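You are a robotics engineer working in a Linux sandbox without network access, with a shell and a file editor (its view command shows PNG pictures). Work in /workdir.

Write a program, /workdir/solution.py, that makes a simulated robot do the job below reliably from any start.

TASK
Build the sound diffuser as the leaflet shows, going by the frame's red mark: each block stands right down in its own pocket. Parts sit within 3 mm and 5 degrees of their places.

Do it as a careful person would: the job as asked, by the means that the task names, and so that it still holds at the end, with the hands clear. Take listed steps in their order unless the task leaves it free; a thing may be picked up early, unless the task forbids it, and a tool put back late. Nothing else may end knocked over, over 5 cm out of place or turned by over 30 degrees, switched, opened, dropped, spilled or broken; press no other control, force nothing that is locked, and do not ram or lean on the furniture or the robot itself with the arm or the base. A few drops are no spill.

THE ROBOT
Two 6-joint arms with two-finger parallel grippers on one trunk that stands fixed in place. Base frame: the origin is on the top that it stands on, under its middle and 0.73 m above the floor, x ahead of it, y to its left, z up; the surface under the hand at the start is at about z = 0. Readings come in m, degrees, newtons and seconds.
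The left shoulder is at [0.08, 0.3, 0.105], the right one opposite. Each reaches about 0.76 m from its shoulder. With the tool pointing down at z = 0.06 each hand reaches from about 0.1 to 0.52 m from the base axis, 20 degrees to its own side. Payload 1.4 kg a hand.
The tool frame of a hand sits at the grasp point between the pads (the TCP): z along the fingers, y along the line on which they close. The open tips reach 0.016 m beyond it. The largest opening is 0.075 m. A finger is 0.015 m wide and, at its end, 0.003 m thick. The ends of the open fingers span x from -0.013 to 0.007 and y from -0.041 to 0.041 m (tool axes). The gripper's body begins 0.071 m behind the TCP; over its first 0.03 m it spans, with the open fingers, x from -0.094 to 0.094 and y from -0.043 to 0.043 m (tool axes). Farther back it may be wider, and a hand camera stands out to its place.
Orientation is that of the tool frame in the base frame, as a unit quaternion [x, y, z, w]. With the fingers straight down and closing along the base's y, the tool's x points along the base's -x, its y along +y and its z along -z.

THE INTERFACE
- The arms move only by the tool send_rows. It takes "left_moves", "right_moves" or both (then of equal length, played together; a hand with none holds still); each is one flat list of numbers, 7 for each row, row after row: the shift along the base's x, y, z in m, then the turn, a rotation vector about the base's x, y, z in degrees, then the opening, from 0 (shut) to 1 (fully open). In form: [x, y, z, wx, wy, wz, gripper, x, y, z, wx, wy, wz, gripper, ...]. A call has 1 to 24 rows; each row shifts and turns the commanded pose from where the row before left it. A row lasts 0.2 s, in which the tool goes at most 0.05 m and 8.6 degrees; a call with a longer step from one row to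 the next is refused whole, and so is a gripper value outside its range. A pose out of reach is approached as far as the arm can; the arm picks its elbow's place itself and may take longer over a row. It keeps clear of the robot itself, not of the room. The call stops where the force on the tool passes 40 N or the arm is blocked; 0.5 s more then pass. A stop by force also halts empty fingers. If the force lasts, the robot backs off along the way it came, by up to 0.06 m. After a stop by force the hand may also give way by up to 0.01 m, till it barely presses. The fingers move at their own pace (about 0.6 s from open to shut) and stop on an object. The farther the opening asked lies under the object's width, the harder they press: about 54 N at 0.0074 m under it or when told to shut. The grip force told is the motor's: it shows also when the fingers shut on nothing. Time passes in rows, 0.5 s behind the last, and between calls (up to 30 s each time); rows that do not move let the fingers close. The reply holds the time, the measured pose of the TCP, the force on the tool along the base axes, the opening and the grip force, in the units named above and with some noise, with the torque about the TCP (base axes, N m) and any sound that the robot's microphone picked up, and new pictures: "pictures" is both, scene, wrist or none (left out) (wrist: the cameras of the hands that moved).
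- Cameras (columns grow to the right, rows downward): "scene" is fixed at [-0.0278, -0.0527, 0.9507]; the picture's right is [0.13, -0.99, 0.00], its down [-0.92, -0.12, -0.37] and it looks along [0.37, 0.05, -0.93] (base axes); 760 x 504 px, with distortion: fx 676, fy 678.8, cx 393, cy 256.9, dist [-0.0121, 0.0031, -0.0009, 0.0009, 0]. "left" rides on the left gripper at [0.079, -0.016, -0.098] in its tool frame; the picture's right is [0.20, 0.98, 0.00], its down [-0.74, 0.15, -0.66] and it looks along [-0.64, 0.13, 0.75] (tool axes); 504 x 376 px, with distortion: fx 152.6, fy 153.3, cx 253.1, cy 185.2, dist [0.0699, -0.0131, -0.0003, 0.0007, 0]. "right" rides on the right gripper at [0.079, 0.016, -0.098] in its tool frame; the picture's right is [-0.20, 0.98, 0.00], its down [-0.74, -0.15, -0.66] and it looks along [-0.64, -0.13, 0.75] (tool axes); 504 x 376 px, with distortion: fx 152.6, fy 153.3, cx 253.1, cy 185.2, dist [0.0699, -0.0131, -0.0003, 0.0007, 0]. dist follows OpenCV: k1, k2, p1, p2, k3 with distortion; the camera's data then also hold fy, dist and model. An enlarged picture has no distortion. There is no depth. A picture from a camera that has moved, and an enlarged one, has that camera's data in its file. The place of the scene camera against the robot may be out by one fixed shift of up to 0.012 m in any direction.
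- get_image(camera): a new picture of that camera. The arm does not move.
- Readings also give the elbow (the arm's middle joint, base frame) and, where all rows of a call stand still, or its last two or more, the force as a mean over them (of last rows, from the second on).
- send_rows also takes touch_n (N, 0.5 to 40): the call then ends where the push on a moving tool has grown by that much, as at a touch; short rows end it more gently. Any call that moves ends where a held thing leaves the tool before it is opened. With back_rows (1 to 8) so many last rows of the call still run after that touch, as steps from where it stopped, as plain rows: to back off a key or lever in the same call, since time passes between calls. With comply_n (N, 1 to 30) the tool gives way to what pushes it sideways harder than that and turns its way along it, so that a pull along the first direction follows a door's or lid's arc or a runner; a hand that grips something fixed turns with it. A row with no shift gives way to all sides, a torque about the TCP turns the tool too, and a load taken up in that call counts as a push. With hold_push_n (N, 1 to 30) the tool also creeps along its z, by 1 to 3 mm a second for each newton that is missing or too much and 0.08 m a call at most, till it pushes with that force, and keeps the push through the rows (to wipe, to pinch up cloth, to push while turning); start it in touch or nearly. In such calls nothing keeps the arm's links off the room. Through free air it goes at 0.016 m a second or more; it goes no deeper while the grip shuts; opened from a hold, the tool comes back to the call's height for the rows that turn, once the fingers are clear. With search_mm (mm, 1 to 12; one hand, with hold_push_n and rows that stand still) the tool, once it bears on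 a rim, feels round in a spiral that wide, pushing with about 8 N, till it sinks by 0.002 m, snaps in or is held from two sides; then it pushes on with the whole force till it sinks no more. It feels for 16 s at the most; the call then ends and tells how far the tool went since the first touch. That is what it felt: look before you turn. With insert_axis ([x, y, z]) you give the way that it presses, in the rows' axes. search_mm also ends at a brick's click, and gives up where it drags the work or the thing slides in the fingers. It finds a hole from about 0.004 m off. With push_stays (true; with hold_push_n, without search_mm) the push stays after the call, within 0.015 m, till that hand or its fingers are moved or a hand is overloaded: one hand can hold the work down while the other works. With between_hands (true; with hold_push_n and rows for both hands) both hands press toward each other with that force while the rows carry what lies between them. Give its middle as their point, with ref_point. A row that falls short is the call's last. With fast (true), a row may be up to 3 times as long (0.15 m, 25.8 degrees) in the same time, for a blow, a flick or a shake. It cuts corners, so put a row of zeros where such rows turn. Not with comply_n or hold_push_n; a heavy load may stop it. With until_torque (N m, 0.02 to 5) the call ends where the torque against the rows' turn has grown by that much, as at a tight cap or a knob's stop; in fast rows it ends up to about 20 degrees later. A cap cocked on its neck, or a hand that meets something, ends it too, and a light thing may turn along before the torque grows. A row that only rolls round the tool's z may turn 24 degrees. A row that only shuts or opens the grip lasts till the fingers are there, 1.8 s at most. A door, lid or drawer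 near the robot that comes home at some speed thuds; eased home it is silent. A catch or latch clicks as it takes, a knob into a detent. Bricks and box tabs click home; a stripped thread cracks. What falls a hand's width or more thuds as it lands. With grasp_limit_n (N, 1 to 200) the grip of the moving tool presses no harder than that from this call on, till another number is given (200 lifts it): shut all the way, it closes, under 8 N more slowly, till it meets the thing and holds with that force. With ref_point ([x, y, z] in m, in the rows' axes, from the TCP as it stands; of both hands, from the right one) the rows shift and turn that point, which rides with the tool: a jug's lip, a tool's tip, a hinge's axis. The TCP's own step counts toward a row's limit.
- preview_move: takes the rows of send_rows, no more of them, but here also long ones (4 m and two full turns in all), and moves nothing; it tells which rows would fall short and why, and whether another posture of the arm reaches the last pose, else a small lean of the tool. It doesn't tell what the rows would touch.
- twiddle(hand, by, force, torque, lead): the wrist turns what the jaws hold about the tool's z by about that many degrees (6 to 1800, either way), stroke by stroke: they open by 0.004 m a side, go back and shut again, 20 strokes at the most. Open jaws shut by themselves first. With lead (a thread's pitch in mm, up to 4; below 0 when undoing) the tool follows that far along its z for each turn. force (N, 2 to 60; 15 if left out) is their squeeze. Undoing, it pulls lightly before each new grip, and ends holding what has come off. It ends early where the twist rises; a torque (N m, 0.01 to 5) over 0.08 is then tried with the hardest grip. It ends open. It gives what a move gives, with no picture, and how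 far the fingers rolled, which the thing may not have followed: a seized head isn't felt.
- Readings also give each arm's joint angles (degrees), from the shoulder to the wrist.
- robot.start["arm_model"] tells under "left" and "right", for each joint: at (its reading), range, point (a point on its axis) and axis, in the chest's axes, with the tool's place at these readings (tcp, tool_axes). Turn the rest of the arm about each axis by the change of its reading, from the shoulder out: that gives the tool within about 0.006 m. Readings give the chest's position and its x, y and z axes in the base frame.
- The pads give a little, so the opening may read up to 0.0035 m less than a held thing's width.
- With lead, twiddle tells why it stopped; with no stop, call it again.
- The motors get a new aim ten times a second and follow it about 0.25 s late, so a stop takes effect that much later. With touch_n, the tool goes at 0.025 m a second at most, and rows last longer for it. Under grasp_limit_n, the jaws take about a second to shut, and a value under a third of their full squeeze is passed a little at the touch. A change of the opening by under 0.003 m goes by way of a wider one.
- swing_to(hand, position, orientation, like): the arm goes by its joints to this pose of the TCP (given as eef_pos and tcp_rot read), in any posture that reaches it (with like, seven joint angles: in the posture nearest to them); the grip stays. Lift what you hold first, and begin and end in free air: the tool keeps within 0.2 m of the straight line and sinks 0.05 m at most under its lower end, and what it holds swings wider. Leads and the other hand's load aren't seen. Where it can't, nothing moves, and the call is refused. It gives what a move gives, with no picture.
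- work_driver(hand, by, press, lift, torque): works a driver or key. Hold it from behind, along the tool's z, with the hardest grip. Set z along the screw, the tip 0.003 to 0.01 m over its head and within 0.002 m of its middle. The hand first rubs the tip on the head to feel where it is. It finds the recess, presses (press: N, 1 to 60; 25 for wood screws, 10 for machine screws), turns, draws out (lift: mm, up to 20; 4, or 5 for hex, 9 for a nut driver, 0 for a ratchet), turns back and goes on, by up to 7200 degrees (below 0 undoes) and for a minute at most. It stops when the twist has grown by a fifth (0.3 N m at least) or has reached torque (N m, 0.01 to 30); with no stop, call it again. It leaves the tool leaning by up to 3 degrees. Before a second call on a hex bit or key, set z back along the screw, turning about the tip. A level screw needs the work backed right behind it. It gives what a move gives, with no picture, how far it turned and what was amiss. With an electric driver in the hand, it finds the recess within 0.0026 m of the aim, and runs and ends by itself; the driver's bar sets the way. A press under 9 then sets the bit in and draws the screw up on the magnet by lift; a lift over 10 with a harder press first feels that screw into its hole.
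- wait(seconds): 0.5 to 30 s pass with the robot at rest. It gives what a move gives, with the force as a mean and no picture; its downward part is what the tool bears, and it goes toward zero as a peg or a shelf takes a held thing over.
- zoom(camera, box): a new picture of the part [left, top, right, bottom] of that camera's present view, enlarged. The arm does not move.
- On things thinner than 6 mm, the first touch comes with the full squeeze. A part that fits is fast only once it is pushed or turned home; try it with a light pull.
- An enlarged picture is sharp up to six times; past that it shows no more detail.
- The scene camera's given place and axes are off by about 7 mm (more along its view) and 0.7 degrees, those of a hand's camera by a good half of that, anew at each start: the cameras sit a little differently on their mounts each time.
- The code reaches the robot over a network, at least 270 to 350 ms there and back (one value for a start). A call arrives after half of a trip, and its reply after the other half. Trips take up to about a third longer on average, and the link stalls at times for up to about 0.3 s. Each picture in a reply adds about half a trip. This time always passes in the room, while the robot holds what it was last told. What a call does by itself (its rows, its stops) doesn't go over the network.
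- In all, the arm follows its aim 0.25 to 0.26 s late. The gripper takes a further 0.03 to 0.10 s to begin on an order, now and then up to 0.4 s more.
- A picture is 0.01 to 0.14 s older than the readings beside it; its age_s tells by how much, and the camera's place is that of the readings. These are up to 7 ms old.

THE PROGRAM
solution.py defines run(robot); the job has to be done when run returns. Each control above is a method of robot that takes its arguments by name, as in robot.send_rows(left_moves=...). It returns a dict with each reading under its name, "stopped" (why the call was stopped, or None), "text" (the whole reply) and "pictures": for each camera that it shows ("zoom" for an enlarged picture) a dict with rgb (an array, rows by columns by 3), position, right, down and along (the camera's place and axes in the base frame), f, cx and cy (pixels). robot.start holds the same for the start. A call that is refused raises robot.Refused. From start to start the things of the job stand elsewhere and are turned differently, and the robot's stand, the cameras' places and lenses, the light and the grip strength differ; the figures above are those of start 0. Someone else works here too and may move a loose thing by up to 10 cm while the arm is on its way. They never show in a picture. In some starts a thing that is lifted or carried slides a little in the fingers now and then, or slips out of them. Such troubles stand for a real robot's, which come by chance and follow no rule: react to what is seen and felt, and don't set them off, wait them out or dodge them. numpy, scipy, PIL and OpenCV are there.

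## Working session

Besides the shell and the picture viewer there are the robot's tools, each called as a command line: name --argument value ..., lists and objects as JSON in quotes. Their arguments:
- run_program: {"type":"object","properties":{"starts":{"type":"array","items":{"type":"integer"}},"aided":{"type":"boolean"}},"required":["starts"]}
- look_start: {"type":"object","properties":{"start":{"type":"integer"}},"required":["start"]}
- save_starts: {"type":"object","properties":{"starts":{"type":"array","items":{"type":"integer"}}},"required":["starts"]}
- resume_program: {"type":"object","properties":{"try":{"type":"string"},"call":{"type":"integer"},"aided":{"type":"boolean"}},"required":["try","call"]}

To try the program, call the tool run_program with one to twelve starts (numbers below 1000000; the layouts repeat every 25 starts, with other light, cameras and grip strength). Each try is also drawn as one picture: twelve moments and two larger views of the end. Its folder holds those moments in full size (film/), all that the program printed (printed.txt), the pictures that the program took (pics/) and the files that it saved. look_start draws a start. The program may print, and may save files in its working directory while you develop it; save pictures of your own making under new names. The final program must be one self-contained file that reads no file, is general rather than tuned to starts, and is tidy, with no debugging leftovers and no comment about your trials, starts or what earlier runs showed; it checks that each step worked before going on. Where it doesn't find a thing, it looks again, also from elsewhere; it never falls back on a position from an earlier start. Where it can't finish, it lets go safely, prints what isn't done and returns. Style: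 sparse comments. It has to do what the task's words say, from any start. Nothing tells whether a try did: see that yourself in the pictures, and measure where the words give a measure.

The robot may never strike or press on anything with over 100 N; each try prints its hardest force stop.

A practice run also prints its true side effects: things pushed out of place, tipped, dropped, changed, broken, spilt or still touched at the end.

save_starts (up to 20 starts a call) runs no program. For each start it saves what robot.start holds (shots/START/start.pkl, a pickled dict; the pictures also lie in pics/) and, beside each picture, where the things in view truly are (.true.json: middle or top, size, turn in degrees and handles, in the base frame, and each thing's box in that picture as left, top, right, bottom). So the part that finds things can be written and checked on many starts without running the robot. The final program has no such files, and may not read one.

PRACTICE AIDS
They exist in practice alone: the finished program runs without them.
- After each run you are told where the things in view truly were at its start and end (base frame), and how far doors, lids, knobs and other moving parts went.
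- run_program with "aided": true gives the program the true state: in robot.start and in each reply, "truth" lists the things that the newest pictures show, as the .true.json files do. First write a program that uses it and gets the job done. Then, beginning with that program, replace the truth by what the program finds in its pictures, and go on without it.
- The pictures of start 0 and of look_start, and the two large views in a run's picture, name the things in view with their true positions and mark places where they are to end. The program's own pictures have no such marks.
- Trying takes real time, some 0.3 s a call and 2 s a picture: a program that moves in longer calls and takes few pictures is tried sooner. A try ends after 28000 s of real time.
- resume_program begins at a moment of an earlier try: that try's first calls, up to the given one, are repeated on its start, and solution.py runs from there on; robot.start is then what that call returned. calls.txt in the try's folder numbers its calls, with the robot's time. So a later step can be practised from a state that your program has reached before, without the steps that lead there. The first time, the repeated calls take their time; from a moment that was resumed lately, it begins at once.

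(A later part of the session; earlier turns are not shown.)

```bash
cd /workdir && cat src/world.py src/see.py
```

```text
# ---------------------------------------------------------------- what is known

SLACK, IN_POCKET = spread(0.25, 0.9), spread([0.2, 0.2, 1], [0.5, 0.5, 0.2])
PARK = {"left": np.array([15, -15, 85, 80, 0, 0]) * RAD, "right": np.array([-15, -15, 85, 80, 0, 0]) * RAD}
SURE, SEEN, GONE, MARGIN = 0.75, 0.45, 0.3, 0.08
HERE = np.eye(4)


class Trouble(Exception):
    """A step did not work out; the work goes on from a fresh look."""


class Thing:
    """T is the pose in the axes of the parent: the room, a hand's name or the frame."""

    def __init__(self, kind, index):
        self.kind, self.index = kind, index
        self.T, self.parent, self.pocket = HERE, None, None
        self.known = False
        self.score = self.failures = 0


class World:
    """A Kalman filter over the arms' and cameras' errors and the poses of all things."""

    def __init__(self, start):
        self.kin = {h: Kinematics(start["arm_model"][h], np.array(start["chest position"])) for h in HANDS}
        self.reading = {h: read_pose(start, h) for h in HANDS}
        self.eye = {h: inv(self.reading[h]) @ camera_pose(start["pictures"][h]) for h in HANDS}
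        self.tint = {camera: table_tint(pic["rgb"]) for camera, pic in start["pictures"].items()}
        self.size = 0
        self.joints, self.base, self.mount, self.slack = ({h: self.claim(n) for h in HANDS} for n in (5, 6, 6, 6))
        self.mount["scene"] = self.claim(6)
        self.frame = Thing(FRAME, self.claim(6))
        self.blocks = [Thing(kind, self.claim(6)) for kind in range(4) for _ in range(4)]
        self.fingers = {h: Thing(FINGERS, self.claim(6)) for h in HANDS}
        self.leaflets, self.zones = [], []
        self.sightings, self.mishaps = {h: 0 for h in HANDS}, {h: [] for h in HANDS}
        self.x, self.P = np.zeros(self.size), np.zeros((self.size, self.size))
        self.restart(self.mount["scene"], spread(0.8, 10))
        for h in HANDS:
            self.restart(self.joints[h], np.array([0.5, 0.7, 2.5, 2.5, 2.2]) * RAD)
            self.restart(self.base[h], spread(0.8, [9, 7, 6]))
            self.restart(self.mount[h], spread(0.45, [3, 3, 5]))
            self.set(self.fingers[h], np.eye(4), spread(0.4, 0.5), h)

    def claim(self, n):
        self.size += n
        return np.arange(self.size - n, self.size)

    def restart(self, index, sigma):
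        self.P[index], self.P[:, index] = 0, 0
        self.P[index, index] = np.square(sigma)

    def loosen(self, thing, sigma):
        self.P[thing.index, thing.index] += np.square(sigma)

    def set(self, thing, T, sigma, parent=None, pocket=None):
        thing.T, thing.parent, thing.known, thing.pocket = T, parent, True, pocket
        self.x[thing.index] = 0
        self.restart(thing.index, sigma)

    def forget(self, thing):
        """Its last place is kept as a hint for the search."""
        self.set(thing, self.pose(thing), spread(0, 0))
        thing.known = False

    def things(self):
        return [t for t in [self.frame] + self.blocks if t.known]

    def load(self, hand):
        return next((b for b in self.blocks if b.parent == hand), None)

    def parked(self, hand):
        return apart(self.reading[hand], self.kin[hand].forward(PARK[hand]))[0] < 0.03

    def calibrated(self, hand):
        return self.sightings[hand] >= 2

    def foot(self, hand):
        return np.r_[self.kin[hand].base, 0]

    def stand(self, hand):
        return nudged(np.eye(4), self.x[self.base[hand]], self.foot(hand))

    def tool_at(self, hand, q):
        """The true pose of the tool at these motor angles."""
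        return self.stand(hand) @ self.kin[hand].forward(q + np.r_[0, self.x[self.joints[hand]]])

    def angles(self, hand, T, room=2 * RAD):
        """The motor angles that bring the tool to T, or None."""
        kin = self.kin[hand]
        q = kin.inverse(inv(self.stand(hand)) @ T)
        q[1:] -= self.x[self.joints[hand]]
        return q if kin.room(q) >= room else None

    def tool(self, hand, reading=None):
        q = self.kin[hand].inverse(self.reading[hand] if reading is None else reading)
        return nudged(self.tool_at(hand, q), self.x[self.slack[hand]])

    def motor_pose(self, hand, T):
        """The reading at which the tool would truly be at T, near the present posture."""
        q = self.angles(hand, nudged(T, -self.x[self.slack[hand]]), -RAD)
        if q is None:
            raise Trouble("out of reach")
        return self.kin[hand].forward(q)

    def mounted(self, hand):
        return self.eye[hand] @ nudged(np.eye(4), self.x[self.mount[hand]])

    def camera(self, pic):
        if pic.camera == "scene":
            return nudged(pic.told, self.x[self.mount["scene"]])
        return self.tool(pic.camera, pic.reading) @ self.mounted(pic.camera)

    def local(self, thing):
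        return nudged(thing.T, self.x[thing.index])

    def pose(self, thing):
        if thing.parent is None:
            return self.local(thing)
        return (self.tool(thing.parent) if thing.parent in HANDS else self.pose(thing.parent)) @ self.local(thing)

    def depends(self, item):
        """The entries of the state that a hand, the scene camera or a thing hangs on."""
        if item is None:
            return np.zeros(0, int)
        if item in HANDS:
            return np.r_[self.joints[item], self.base[item], self.slack[item], self.mount[item]]
        return self.mount[item] if item == "scene" else np.r_[item.index, self.depends(item.parent)]

    def solids(self, without=()):
        return ([(FINE[t.kind].boxes, self.pose(t)) for t in self.things() if t not in without]
                + [(LEAFLET[None], T) for T in self.leaflets])

    def corners(self, block):
        return apply(self.pose(block), CORNERS * FINE[block.kind].bounds[1])

    def rests(self, kind, T):
        """Whether a block could be at T: in touch with something, but not sunk into it."""
        solids = self.solids()

        def room(pts):
            return min(pts[:, Z].min(), *(box_distance(pts[:, None], S, boxes.transpose(1, 0, 2)).min()
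                                          for boxes, S in solids))

        return room(apply(T, np.r_[0.75 * block_points(kind), [[0, 0, 0]]])) > 0 and room(apply(T, block_points(kind))) < 0.007

    def vacant(self, kind):
        taken = [b.pocket for b in self.blocks]
        return [(r, c) for r in range(4) for c in range(4) if PATTERN[r][c] == kind and (r, c) not in taken]

    def stands_in(self, block, pocket):
        T = inv(self.pose(self.frame) @ pocket_pose(*pocket)) @ self.pose(block)
        return np.linalg.norm(T[:3, 3]) < 0.004 and abs(T[2, 2]) > math.cos(5 * RAD)

    def count_in(self, block):
        """Takes a block that is found in a pocket of its kind as placed."""
        for pocket in self.vacant(block.kind):
            if self.stands_in(block, pocket):
                self.set(block, pocket_pose(*pocket), IN_POCKET, self.frame, pocket)

    def new_posture(self, hand):
        """Forgets the play that the joints had at the last posture."""
        self.x[self.slack[hand]] = 0
        self.restart(self.slack[hand], SLACK)

    def link(self, pic, thing):
        """How the thing seems to turn and shift in the picture with each entry of the state."""
        T, A = self.pose(thing), np.zeros((6, self.size))
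        for i in np.union1d(self.depends(pic.camera), self.depends(thing)):
            self.x[i] += 1e-6
            S = pic.T @ inv(self.camera(pic)) @ self.pose(thing)
            self.x[i] -= 1e-6
            D = S[:3, :3] @ T[:3, :3].T
            A[:, i] = np.r_[D[2, 1], D[0, 2], D[1, 0], S[:3, 3] - T[:3, 3]] / 1e-6
        return A

    def trial(self, pic, thing, P, solids):
        """The score, the share in view, and the state and its doubt after a fit that starts from the doubt P."""
        held, before = thing.parent == pic.camera, self.x.copy()
        for _ in range(2):
            T, A = self.pose(thing), self.link(pic, thing)
            doubt = A @ P @ A.T + 1e-12 * np.eye(6)
            agreement, nudge, H, pull = pic.fit(thing.kind, T, doubt, solids, held)
            score, shown = pic.judge(thing.kind, nudged(T, nudge), solids, held)
            gain = P @ A.T @ np.linalg.inv(np.eye(6) + H @ doubt)
            self.x = self.x + gain @ pull
            pic.T = self.camera(pic)
            if score < GONE or np.abs(nudge / spread(1, 5)).max() < 1:
                break
        x, self.x, P = self.x, before, P - gain @ H @ A @ P
        pic.T = self.camera(pic)
        return agreement, score, shown, x, (P + P.T) / 2

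    def sight(self, pic, thing, upsets=(), least=SEEN):
        """Fits the thing to the picture and learns from it; upsets tell how far it may have been shifted.
        True if it is seen, False if it is not there, None if the picture cannot tell."""
        solids = [] if thing.kind == FINGERS else self.solids([thing])
        pic.T = self.camera(pic)
        if pic.judge(thing.kind, self.pose(thing), solids, thing.parent == pic.camera)[1] < 0.15:
            return None
        best = self.trial(pic, thing, self.P, solids)
        for upset in upsets:
            if best[0] < SURE:
                P = self.P.copy()
                P[thing.index, thing.index] += np.square(upset)
                other = self.trial(pic, thing, P, solids)
                if other[0] > best[0] + MARGIN and other[1] > max(least + MARGIN, best[1] - 0.02) and other[2] > 0.25:
                    best = other
        _, thing.score, shown, x, P = best
        if thing.score < least or shown < 0.15:
            return False if thing.score < GONE and shown > 0.6 else None
        self.x, self.P = x, P
        pic.T = self.camera(pic)
        return True


def read_pose(reply, hand):
    return pose(Rotation.from_quat(reply[hand + "_tcp_rot"]).as_matrix(), reply[hand + "_eef_pos"])


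# ---------------------------------------------------------------- pictures

TURNS = 8
# Log colours as brightness, red against green and green against blue; and weighted for finding edges.
TONES = np.array([[1 / 3, 1 / 3, 1 / 3], [1, -1, 0], [0, 1, -1]], np.float32)
EDGE_MIX = np.array([[0.33, 0.45, 0.22], [1.2, -1.2, 0], [0, 0.7, -0.7]], np.float32)
# Each material's tones against the table's, lit and shaded, with their spread.
MATERIALS = {CREAM: [((0.3, -0.06, -0.04), (0.25, 0.04, 0.06)), ((-0.35, 0.02, 0.06), (0.35, 0.05, 0.08))],
             TEAL: [((-0.26, -0.7, -0.3), (0.3, 0.12, 0.08)), ((-0.8, -0.6, -0.22), (0.4, 0.15, 0.08))],
             ORANGE: [((-0.2, 0.35, 0.3), (0.3, 0.06, 0.11)), ((-0.66, 0.4, 0.47), (0.4, 0.06, 0.12))],
             BROWN: [((-0.55, 0.1, -0.08), (0.3, 0.04, 0.08)), ((-1.0, 0.17, 0.04), (0.35, 0.045, 0.1))],
             BLACK: [((-0.5, -0.12, -0.25), (0.3, 0.05, 0.07)), ((-1.1, -0.07, -0.18), (0.3, 0.06, 0.08))],
             RED: [((-0.23, 0.79, -0.22), (0.3, 0.15, 0.1))],
             PAPER: [((0.4, -0.13, -0.23), (0.25, 0.04, 0.05))],
             TABLE: [((-0.05, 0, 0), (0.3, 0.03, 0.05))]}


def spread(degrees, mm):
    return np.r_[np.broadcast_to(degrees, 3) * RAD, np.broadcast_to(mm, 3) / 1000]


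FIT_FLOOR = np.diag(spread(0.08, 0.12) ** 2)


def camera_pose(pic):
    axes = np.c_[pic["right"], pic["down"], pic["along"]]
    return pose(Rotation.from_matrix(axes).as_matrix(), pic["position"])


def log_colours(rgb):
    return np.log(cv2.GaussianBlur(np.asarray(rgb, np.float32), (0, 0), 0.9) + 12)


def table_tint(rgb):
    """The tint of the wooden table in a wide picture."""
    tones = log_colours(rgb).reshape(-1, 3) @ TONES[1:].T
    tint = np.array([0.22, 0.37])
    for width in (0.15, 0.08, 0.06):
        wood = (np.abs(tones - tint) < [0.8 * width, width]).all(1)
        if wood.any():
            tint = np.median(tones[wood], 0)
    return tint


def home_in(score, starts, step, tolerance, rounds=7):
    """A random search for the best nudges, ever narrower and stricter."""
    xs = starts
    for k in range(rounds):
        best = xs[np.argsort(-score(xs, tolerance * 0.7 ** k))[:8]]
        xs = np.r_[best, np.repeat(best, 16, 0) + RANDOM.normal(size=(16 * len(best), 6)) * step * 0.7 ** k]
    return best[0]


class Picture:
    """An undistorted picture; T is the camera's pose as far as it is known."""

    def __init__(self, pic, camera, tint, reading=None, tool=None, gap=None):
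        self.camera, self.reading = camera, reading
        self.told = self.T = camera_pose(pic)
        self.f, self.centre = pic["f"], np.array([pic["cx"], pic["cy"]])
        rgb = np.asarray(pic["rgb"], np.uint8)
        self.size = np.array(rgb.shape[1::-1])
        usable = np.ones(rgb.shape[:2], np.uint8)
        if pic.get("dist") is not None:
            lens = np.array([[self.f, 0, pic["cx"]], [0, pic.get("fy", self.f), pic["cy"]], [0, 0, 1]])
            ideal = lens.copy()
            ideal[1, 1] = self.f
            maps = cv2.initUndistortRectifyMap(lens, np.array(pic["dist"], float), None, ideal,
                                               rgb.shape[1::-1], cv2.CV_32FC1)
            rgb = cv2.remap(rgb, *maps, cv2.INTER_CUBIC, borderMode=cv2.BORDER_REPLICATE)
            usable = cv2.remap(usable, *maps, cv2.INTER_NEAREST)
        self.rgb = rgb
        self.inside = cv2.erode(usable, np.ones((5, 5), np.uint8), borderValue=0) > 0
        self.usable = self.inside if tool is None else self.inside & ~self.hand_mask(self.T @ tool, gap)
        self.linear = cv2.GaussianBlur((rgb.astype(np.float32) / 255) ** 2.2, (0, 0), 0.7)
        self.log = log_colours(rgb)
        self.colours = self.colour_maps(tint)
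        self.edge_maps = {}

    def hand_mask(self, tool, gap):
        mask = np.zeros(self.size[::-1], np.uint8)
        parts = [finger_corners(gap, s)[k:k + 8] for s in (1, -1) for k in range(0, 4 * len(FINGER) - 4, 4)]
        parts.append(CORNERS * [0.052, 0.064, 0.02] + [-0.046, 0, -0.085])
        parts.append(CORNERS * [0.03, 0.03, 0.03] + [-0.044, 0, -0.12])
        for part in parts:
            px = self.project(apply(tool, part))[0]
            cv2.fillConvexPoly(mask, cv2.convexHull(np.clip(px, -5e3, 5e3).astype(np.int32)), 1)
        return cv2.distanceTransform(1 - mask, cv2.DIST_L2, 3) < 0.02 * self.f

    def colour_maps(self, tint):
        """How much each pixel looks like each material, from 0 to 1, at half the size."""
        tones = self.log[::2, ::2] @ TONES.T - np.r_[0, tint].astype(np.float32)
        wood = (np.abs(tones[..., 1:]) < [0.035, 0.06]).all(2)
        tones[..., 0] -= np.median(tones[wood, 0]) if wood.mean() > 0.04 else np.percentile(tones[..., 0], 90) - 0.2
        maps = np.zeros((TABLE + 1,) + wood.shape, np.float32)
        for material, kinds in MATERIALS.items():
            off = np.min([(((tones - np.float32(mean)) / np.float32(sigma)) ** 2).sum(2) for mean, sigma in kinds], 0)
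            maps[material] = 1 / (1 + (off / 7) ** 2)
        return maps

    def project(self, pts):
        """Pixels and depths of points of the base frame."""
        c = (pts - self.T[:3, 3]) @ self.T[:3, :3]
        depth = np.maximum(c[..., 2], 1e-3)
        return c[..., :2] * (self.f / depth[..., None]) + self.centre, depth

    def cells(self, px):
        px = np.clip(px + 0.5, 0, self.size - 1).astype(np.int32)
        return px[..., 1], px[..., 0]

    def colour_at(self, pts, colour, held=False):
        """How much the points look like the colour, and whether they are in view."""
        rows, cols = self.cells(self.project(pts)[0])
        return self.colours[colour, rows // 2, cols // 2], (self.inside if held else self.usable)[rows, cols]

    def flow(self, px, depth, direction):
        """How a point's pixel moves when the point goes along the direction."""
        d = direction @ self.T[:3, :3]
        return (self.f * d[..., :2] - (px - self.centre) * d[..., 2:]) / depth[..., None]

    def edges(self, level):
        """Edge strength from 0 to 255 for each direction, widened by about 2 ** level pixels."""
        if level not in self.edge_maps:
            maps = self.edges(0) if level else self.sharp_edges()
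            width = 2 ** level + 1 if level else 3
            maps = [cv2.dilate(m, np.ones((width, width), np.uint8)) for m in maps]
            self.edge_maps[level] = np.array([cv2.GaussianBlur(m, (0, 0), 0.3 * width) for m in maps] if level else maps)
        return self.edge_maps[level]

    def sharp_edges(self):
        mix = cv2.transform(self.log, EDGE_MIX)
        gx, gy = cv2.Sobel(mix, -1, 1, 0) / 8, cv2.Sobel(mix, -1, 0, 1) / 8
        xx, yy, xy = (cv2.GaussianBlur(m.sum(2), (0, 0), 0.7) for m in (gx * gx, gy * gy, gx * gy))
        span = np.hypot(xx - yy, 2 * xy) + 1e-9
        size = np.sqrt(span)
        ridge = size / cv2.dilate(size, np.ones((3, 3), np.uint8))
        strength = np.clip((size - cv2.blur(size, (9, 9)) / 2) / 0.02 - 0.3, 0, 1) * ridge ** 2
        agree = [((yy - xx) * math.cos(a) - 2 * xy * math.sin(a)) / span for a in np.arange(TURNS) * 2 * math.pi / TURNS]
        return [(255 * strength * np.clip(3 * a - 1.6, 0, 1)).astype(np.uint8) for a in agree]

    def unhidden(self, pts, solids):
        clear = np.ones(len(pts), bool)
        for boxes, T in solids:
            clear[clear] = ~hidden_by(boxes, T, self.T[:3, 3], pts[clear])
        return clear

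    def match(self, shape, poses, tolerance, clear=True, held=False):
        """For many poses at once: how well edges and colours bear each out, and how much of it shows."""
        R, p, n = poses[:, :3, :3].transpose(0, 2, 1), poses[:, None, :3, 3], len(shape.at)
        clear = np.broadcast_to(clear, len(shape.points))
        eye = (self.T[:3, 3] - p) @ poses[:, :3, :3]
        front1, front2 = ((eye @ m.T)[:, 0] > (m * shape.at).sum(1) for m in (shape.n1, shape.n2))
        px, depth = self.project(shape.at @ R + p)
        cells = self.cells(px)
        tangent = self.flow(px, depth, shape.along @ R)
        turn = np.rint(np.arctan2(tangent[..., 1], tangent[..., 0]) * TURNS / math.pi).astype(int) % TURNS
        weight = ((front1 ^ front2) + 0.4 * (front1 & front2 & shape.crease)) * shape.share
        weight *= np.sqrt(np.abs(tangent).sum(2) * depth / self.f).clip(0, 1)
        seen = weight * (self.inside if held else self.usable)[cells] * clear[:n]
        scale = self.f * (seen / depth).sum() / (seen.sum() + 1e-9)
        level = int(np.clip(round(math.log2(tolerance * scale + 1e-9)), 0, 5))
        edge = (self.edges(level)[(turn,) + cells] * seen).sum(1) / 255 / (seen.sum(1) + 1e-9)
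        like, in_view = self.colour_at(shape.face_at @ R + p, shape.face_colour, held)
        facing = (eye @ shape.face_normal.T)[:, 0] - (shape.face_normal * shape.face_at).sum(1)
        faces = np.clip(facing / np.linalg.norm(eye, axis=2), 0, 1) * in_view * clear[n:]
        colour = (like * faces).sum(1) / (faces.sum(1) + 1e-3)
        return edge * colour, seen.sum(1) / (weight.sum(1) + 1e-9)

    def judge(self, kind, T, solids, held=False):
        shape = FINE[kind]
        score, shown = self.match(shape, T[None], 0.0012, self.unhidden(apply(T, shape.points), solids), held)
        return score[0], shown[0]

    def fit(self, kind, T, doubt, solids, held=False):
        """How well the edges agree, the nudge of T that fits best within the doubt, and what they tell of it."""
        shape, prior, starts = COARSE[kind], np.linalg.inv(doubt), [np.zeros(6)]
        sigma = np.sqrt(np.diag(doubt))
        loose = max(sigma[3:].max(), sigma[:3].max() * shape.radius)
        if loose * self.f / np.linalg.norm(T[:3, 3] - self.T[:3, 3]) > 1.2:
            clear = self.unhidden(apply(T, shape.points), solids)

            def score(xs, tolerance):
                good, shown = self.match(shape, nudge_all(T, xs), tolerance, clear, held)
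                return good * np.minimum(1, 0.5 + 2 * shown) - 0.003 * (xs @ prior * xs).sum(1)

            for _ in range(3 if held else 1):
                xs = RANDOM.multivariate_normal(starts[0], 1.7 * doubt, int(np.clip(loose * 1e5, 200, 3000)))
                starts.append(home_in(score, xs, np.minimum(0.6 * sigma, spread(2.5, 7)), min(loose, 0.01)))
        return max((self.settle(kind, T, x, prior, solids, held) for x in starts), key=lambda fit: fit[0])

    def settle(self, kind, T, x, prior, solids, held):
        for reach in (8, 6) * held + (4, 3, 2, 1.5, 1.5):
            S = nudged(T, x)
            rows, offset, found, due, line = self.measure(kind, S, solids + [(FINE[kind].boxes, S)], reach, held)
            due = due / np.maximum(1, np.bincount(line, due * found)[line] / 3)
            w = found * due / (1 + (offset / (0.4 * reach)) ** 2) ** 1.5 / 0.4 ** 2
            H = rows.T * w @ rows
            H, g = np.split(np.linalg.solve(np.eye(6) + H @ FIT_FLOOR, np.c_[H, rows.T @ (w * offset)]), [6], 1)
            pull = g[:, 0] + H @ x
            x = np.linalg.solve(prior + H, pull)
        due = due / np.maximum(1, np.bincount(line, due)[line] / 3)
        agreement = (found * due) @ np.exp(-offset ** 2) / (due.sum() + 1)
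        return agreement - 0.003 * x @ prior @ x, x, H, pull

    def measure(self, kind, T, solids, reach, held):
        """Finds the shape's edges near where they are expected: how they move with a nudge, and how far off they are."""
        shape = FINE[kind]
        eye = apply(inv(T), self.T[:3, 3]) - shape.at
        eye /= np.linalg.norm(eye, axis=1)[:, None]
        f1, f2 = (eye * shape.n1).sum(1), (eye * shape.n2).sum(1)
        outline = (f1 * f2 < 0) & (np.maximum(f1, f2) > 0.03)
        crease = (np.minimum(f1, f2) > 0.12) & shape.crease
        # A rounded edge shows where the line of sight grazes it; a crease shows at its middle.
        a, b = (np.where(outline, np.abs(f), 1)[:, None] for f in (f2, f1))
        inset = shape.n1 + shape.n2 - (a * shape.n1 + b * shape.n2) / (np.hypot(a, b) + 1e-9)
        pts = apply(T, shape.at - ROUNDING * shape.crease[:, None] * inset)
        px, depth = self.project(pts)
        i = np.flatnonzero((outline | crease) & (self.inside if held else self.usable)[self.cells(px)] & (depth > 0.02))
        i = i[self.unhidden(apply(T, shape.at[i]), solids)]
        if len(i) < 4:
            return np.zeros((0, 6)), *np.zeros((3, 0)), np.zeros(0, int)
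        pts, px, depth = pts[i], px[i], depth[i]
        tangent = self.flow(px, depth, shape.along[i] @ T[:3, :3].T)
        length = np.linalg.norm(tangent, axis=1)
        tangent /= length[:, None] + 1e-9
        normal = tangent[:, ::-1] * [1, -1]
        outward = self.flow(px, depth, (shape.n1[i] + shape.n2[i]) @ T[:3, :3].T)
        normal *= np.where((outward * normal).sum(1) < 0, -1, 1)[:, None]

        steps = np.arange(-2 * math.ceil(reach) - 14, 2 * math.ceil(reach) + 15) / 2
        line = px[:, None] + normal[:, None] * steps[:, None]

        def profile(image):
            return sum(cv2.remap(image, (line + k * tangent[:, None]).astype(np.float32), None, cv2.INTER_LINEAR,
                                 borderMode=cv2.BORDER_REPLICATE) for k in (-1.5, 0, 1.5)) / 3

        logs, linear = profile(self.log), profile(self.linear)
        change = (logs[:, 2:] - logs[:, :-2]) @ EDGE_MIX.T
        size = np.linalg.norm(change, axis=2)
        colour = shape.colour[i]
        size[(colour == STRIP)[:, None] & (change[..., 0] > 0)] = 0
        size[(colour == BLACK)[:, None] & (change[..., 0] < 0)] = 0
        peak = np.zeros_like(size)
        peak[:, 1:-1] = size[:, 1:-1] * (size[:, 1:-1] >= np.maximum(size[:, :-2], size[:, 2:]))
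        peak[:, np.abs(steps[1:-1]) > reach + 0.5] = 0
        merit = peak / (peak + 0.08) * np.exp(-0.5 * (steps[1:-1] / (0.7 * reach)) ** 2)
        k = np.clip(merit.argmax(1), 4, size.shape[1] - 5)
        rows = np.arange(len(i))[:, None]
        strength = peak[rows[:, 0], k]

        # The edge lies where the light, not its logarithm, changes fastest.
        near = k[:, None] + np.arange(-4, 5)
        slope = (linear[:, 2:] - linear[:, :-2])[rows, near]
        scale = linear[rows, near + 1].mean(1, keepdims=True) + 0.004
        slope = (slope * slope[:, 4:5] / scale ** 2).sum(2)
        j = slope[:, 1:-1].argmax(1)[:, None] + 1
        before, top, after = slope[rows, j + [-1, 0, 1]].T
        offset = steps[1:-1][near[rows, j][:, 0]] + 0.25 * np.clip(
            (before - after) / np.minimum(before - 2 * top + after, -1e-12), -1, 1)

        width = ROUNDING * self.f / depth
        mass = size ** 2 * (np.abs(steps[1:-1] - offset[:, None]) < (1.5 + width)[:, None]) + 1e-12
        offset = np.where(outline[i], offset, mass @ steps[1:-1] / mass.sum(1))

        due = np.where(outline[i], 1, 0.6 / (1 + (width / 1.5) ** 2))
        due *= np.minimum(1, length * 0.004 / 3) * np.where(self.usable[self.cells(px)] | (kind == FINGERS), 1, 0.25)
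        pull = np.c_[normal * self.f, -(normal * (px - self.centre)).sum(1)] / depth[:, None] @ self.T[:3, :3].T
        found = np.clip(strength / 0.04 - 0.4, 0, 1)
        return np.c_[np.cross(pts - T[:3, 3], pull), pull], offset, found, due, shape.line[i]
```

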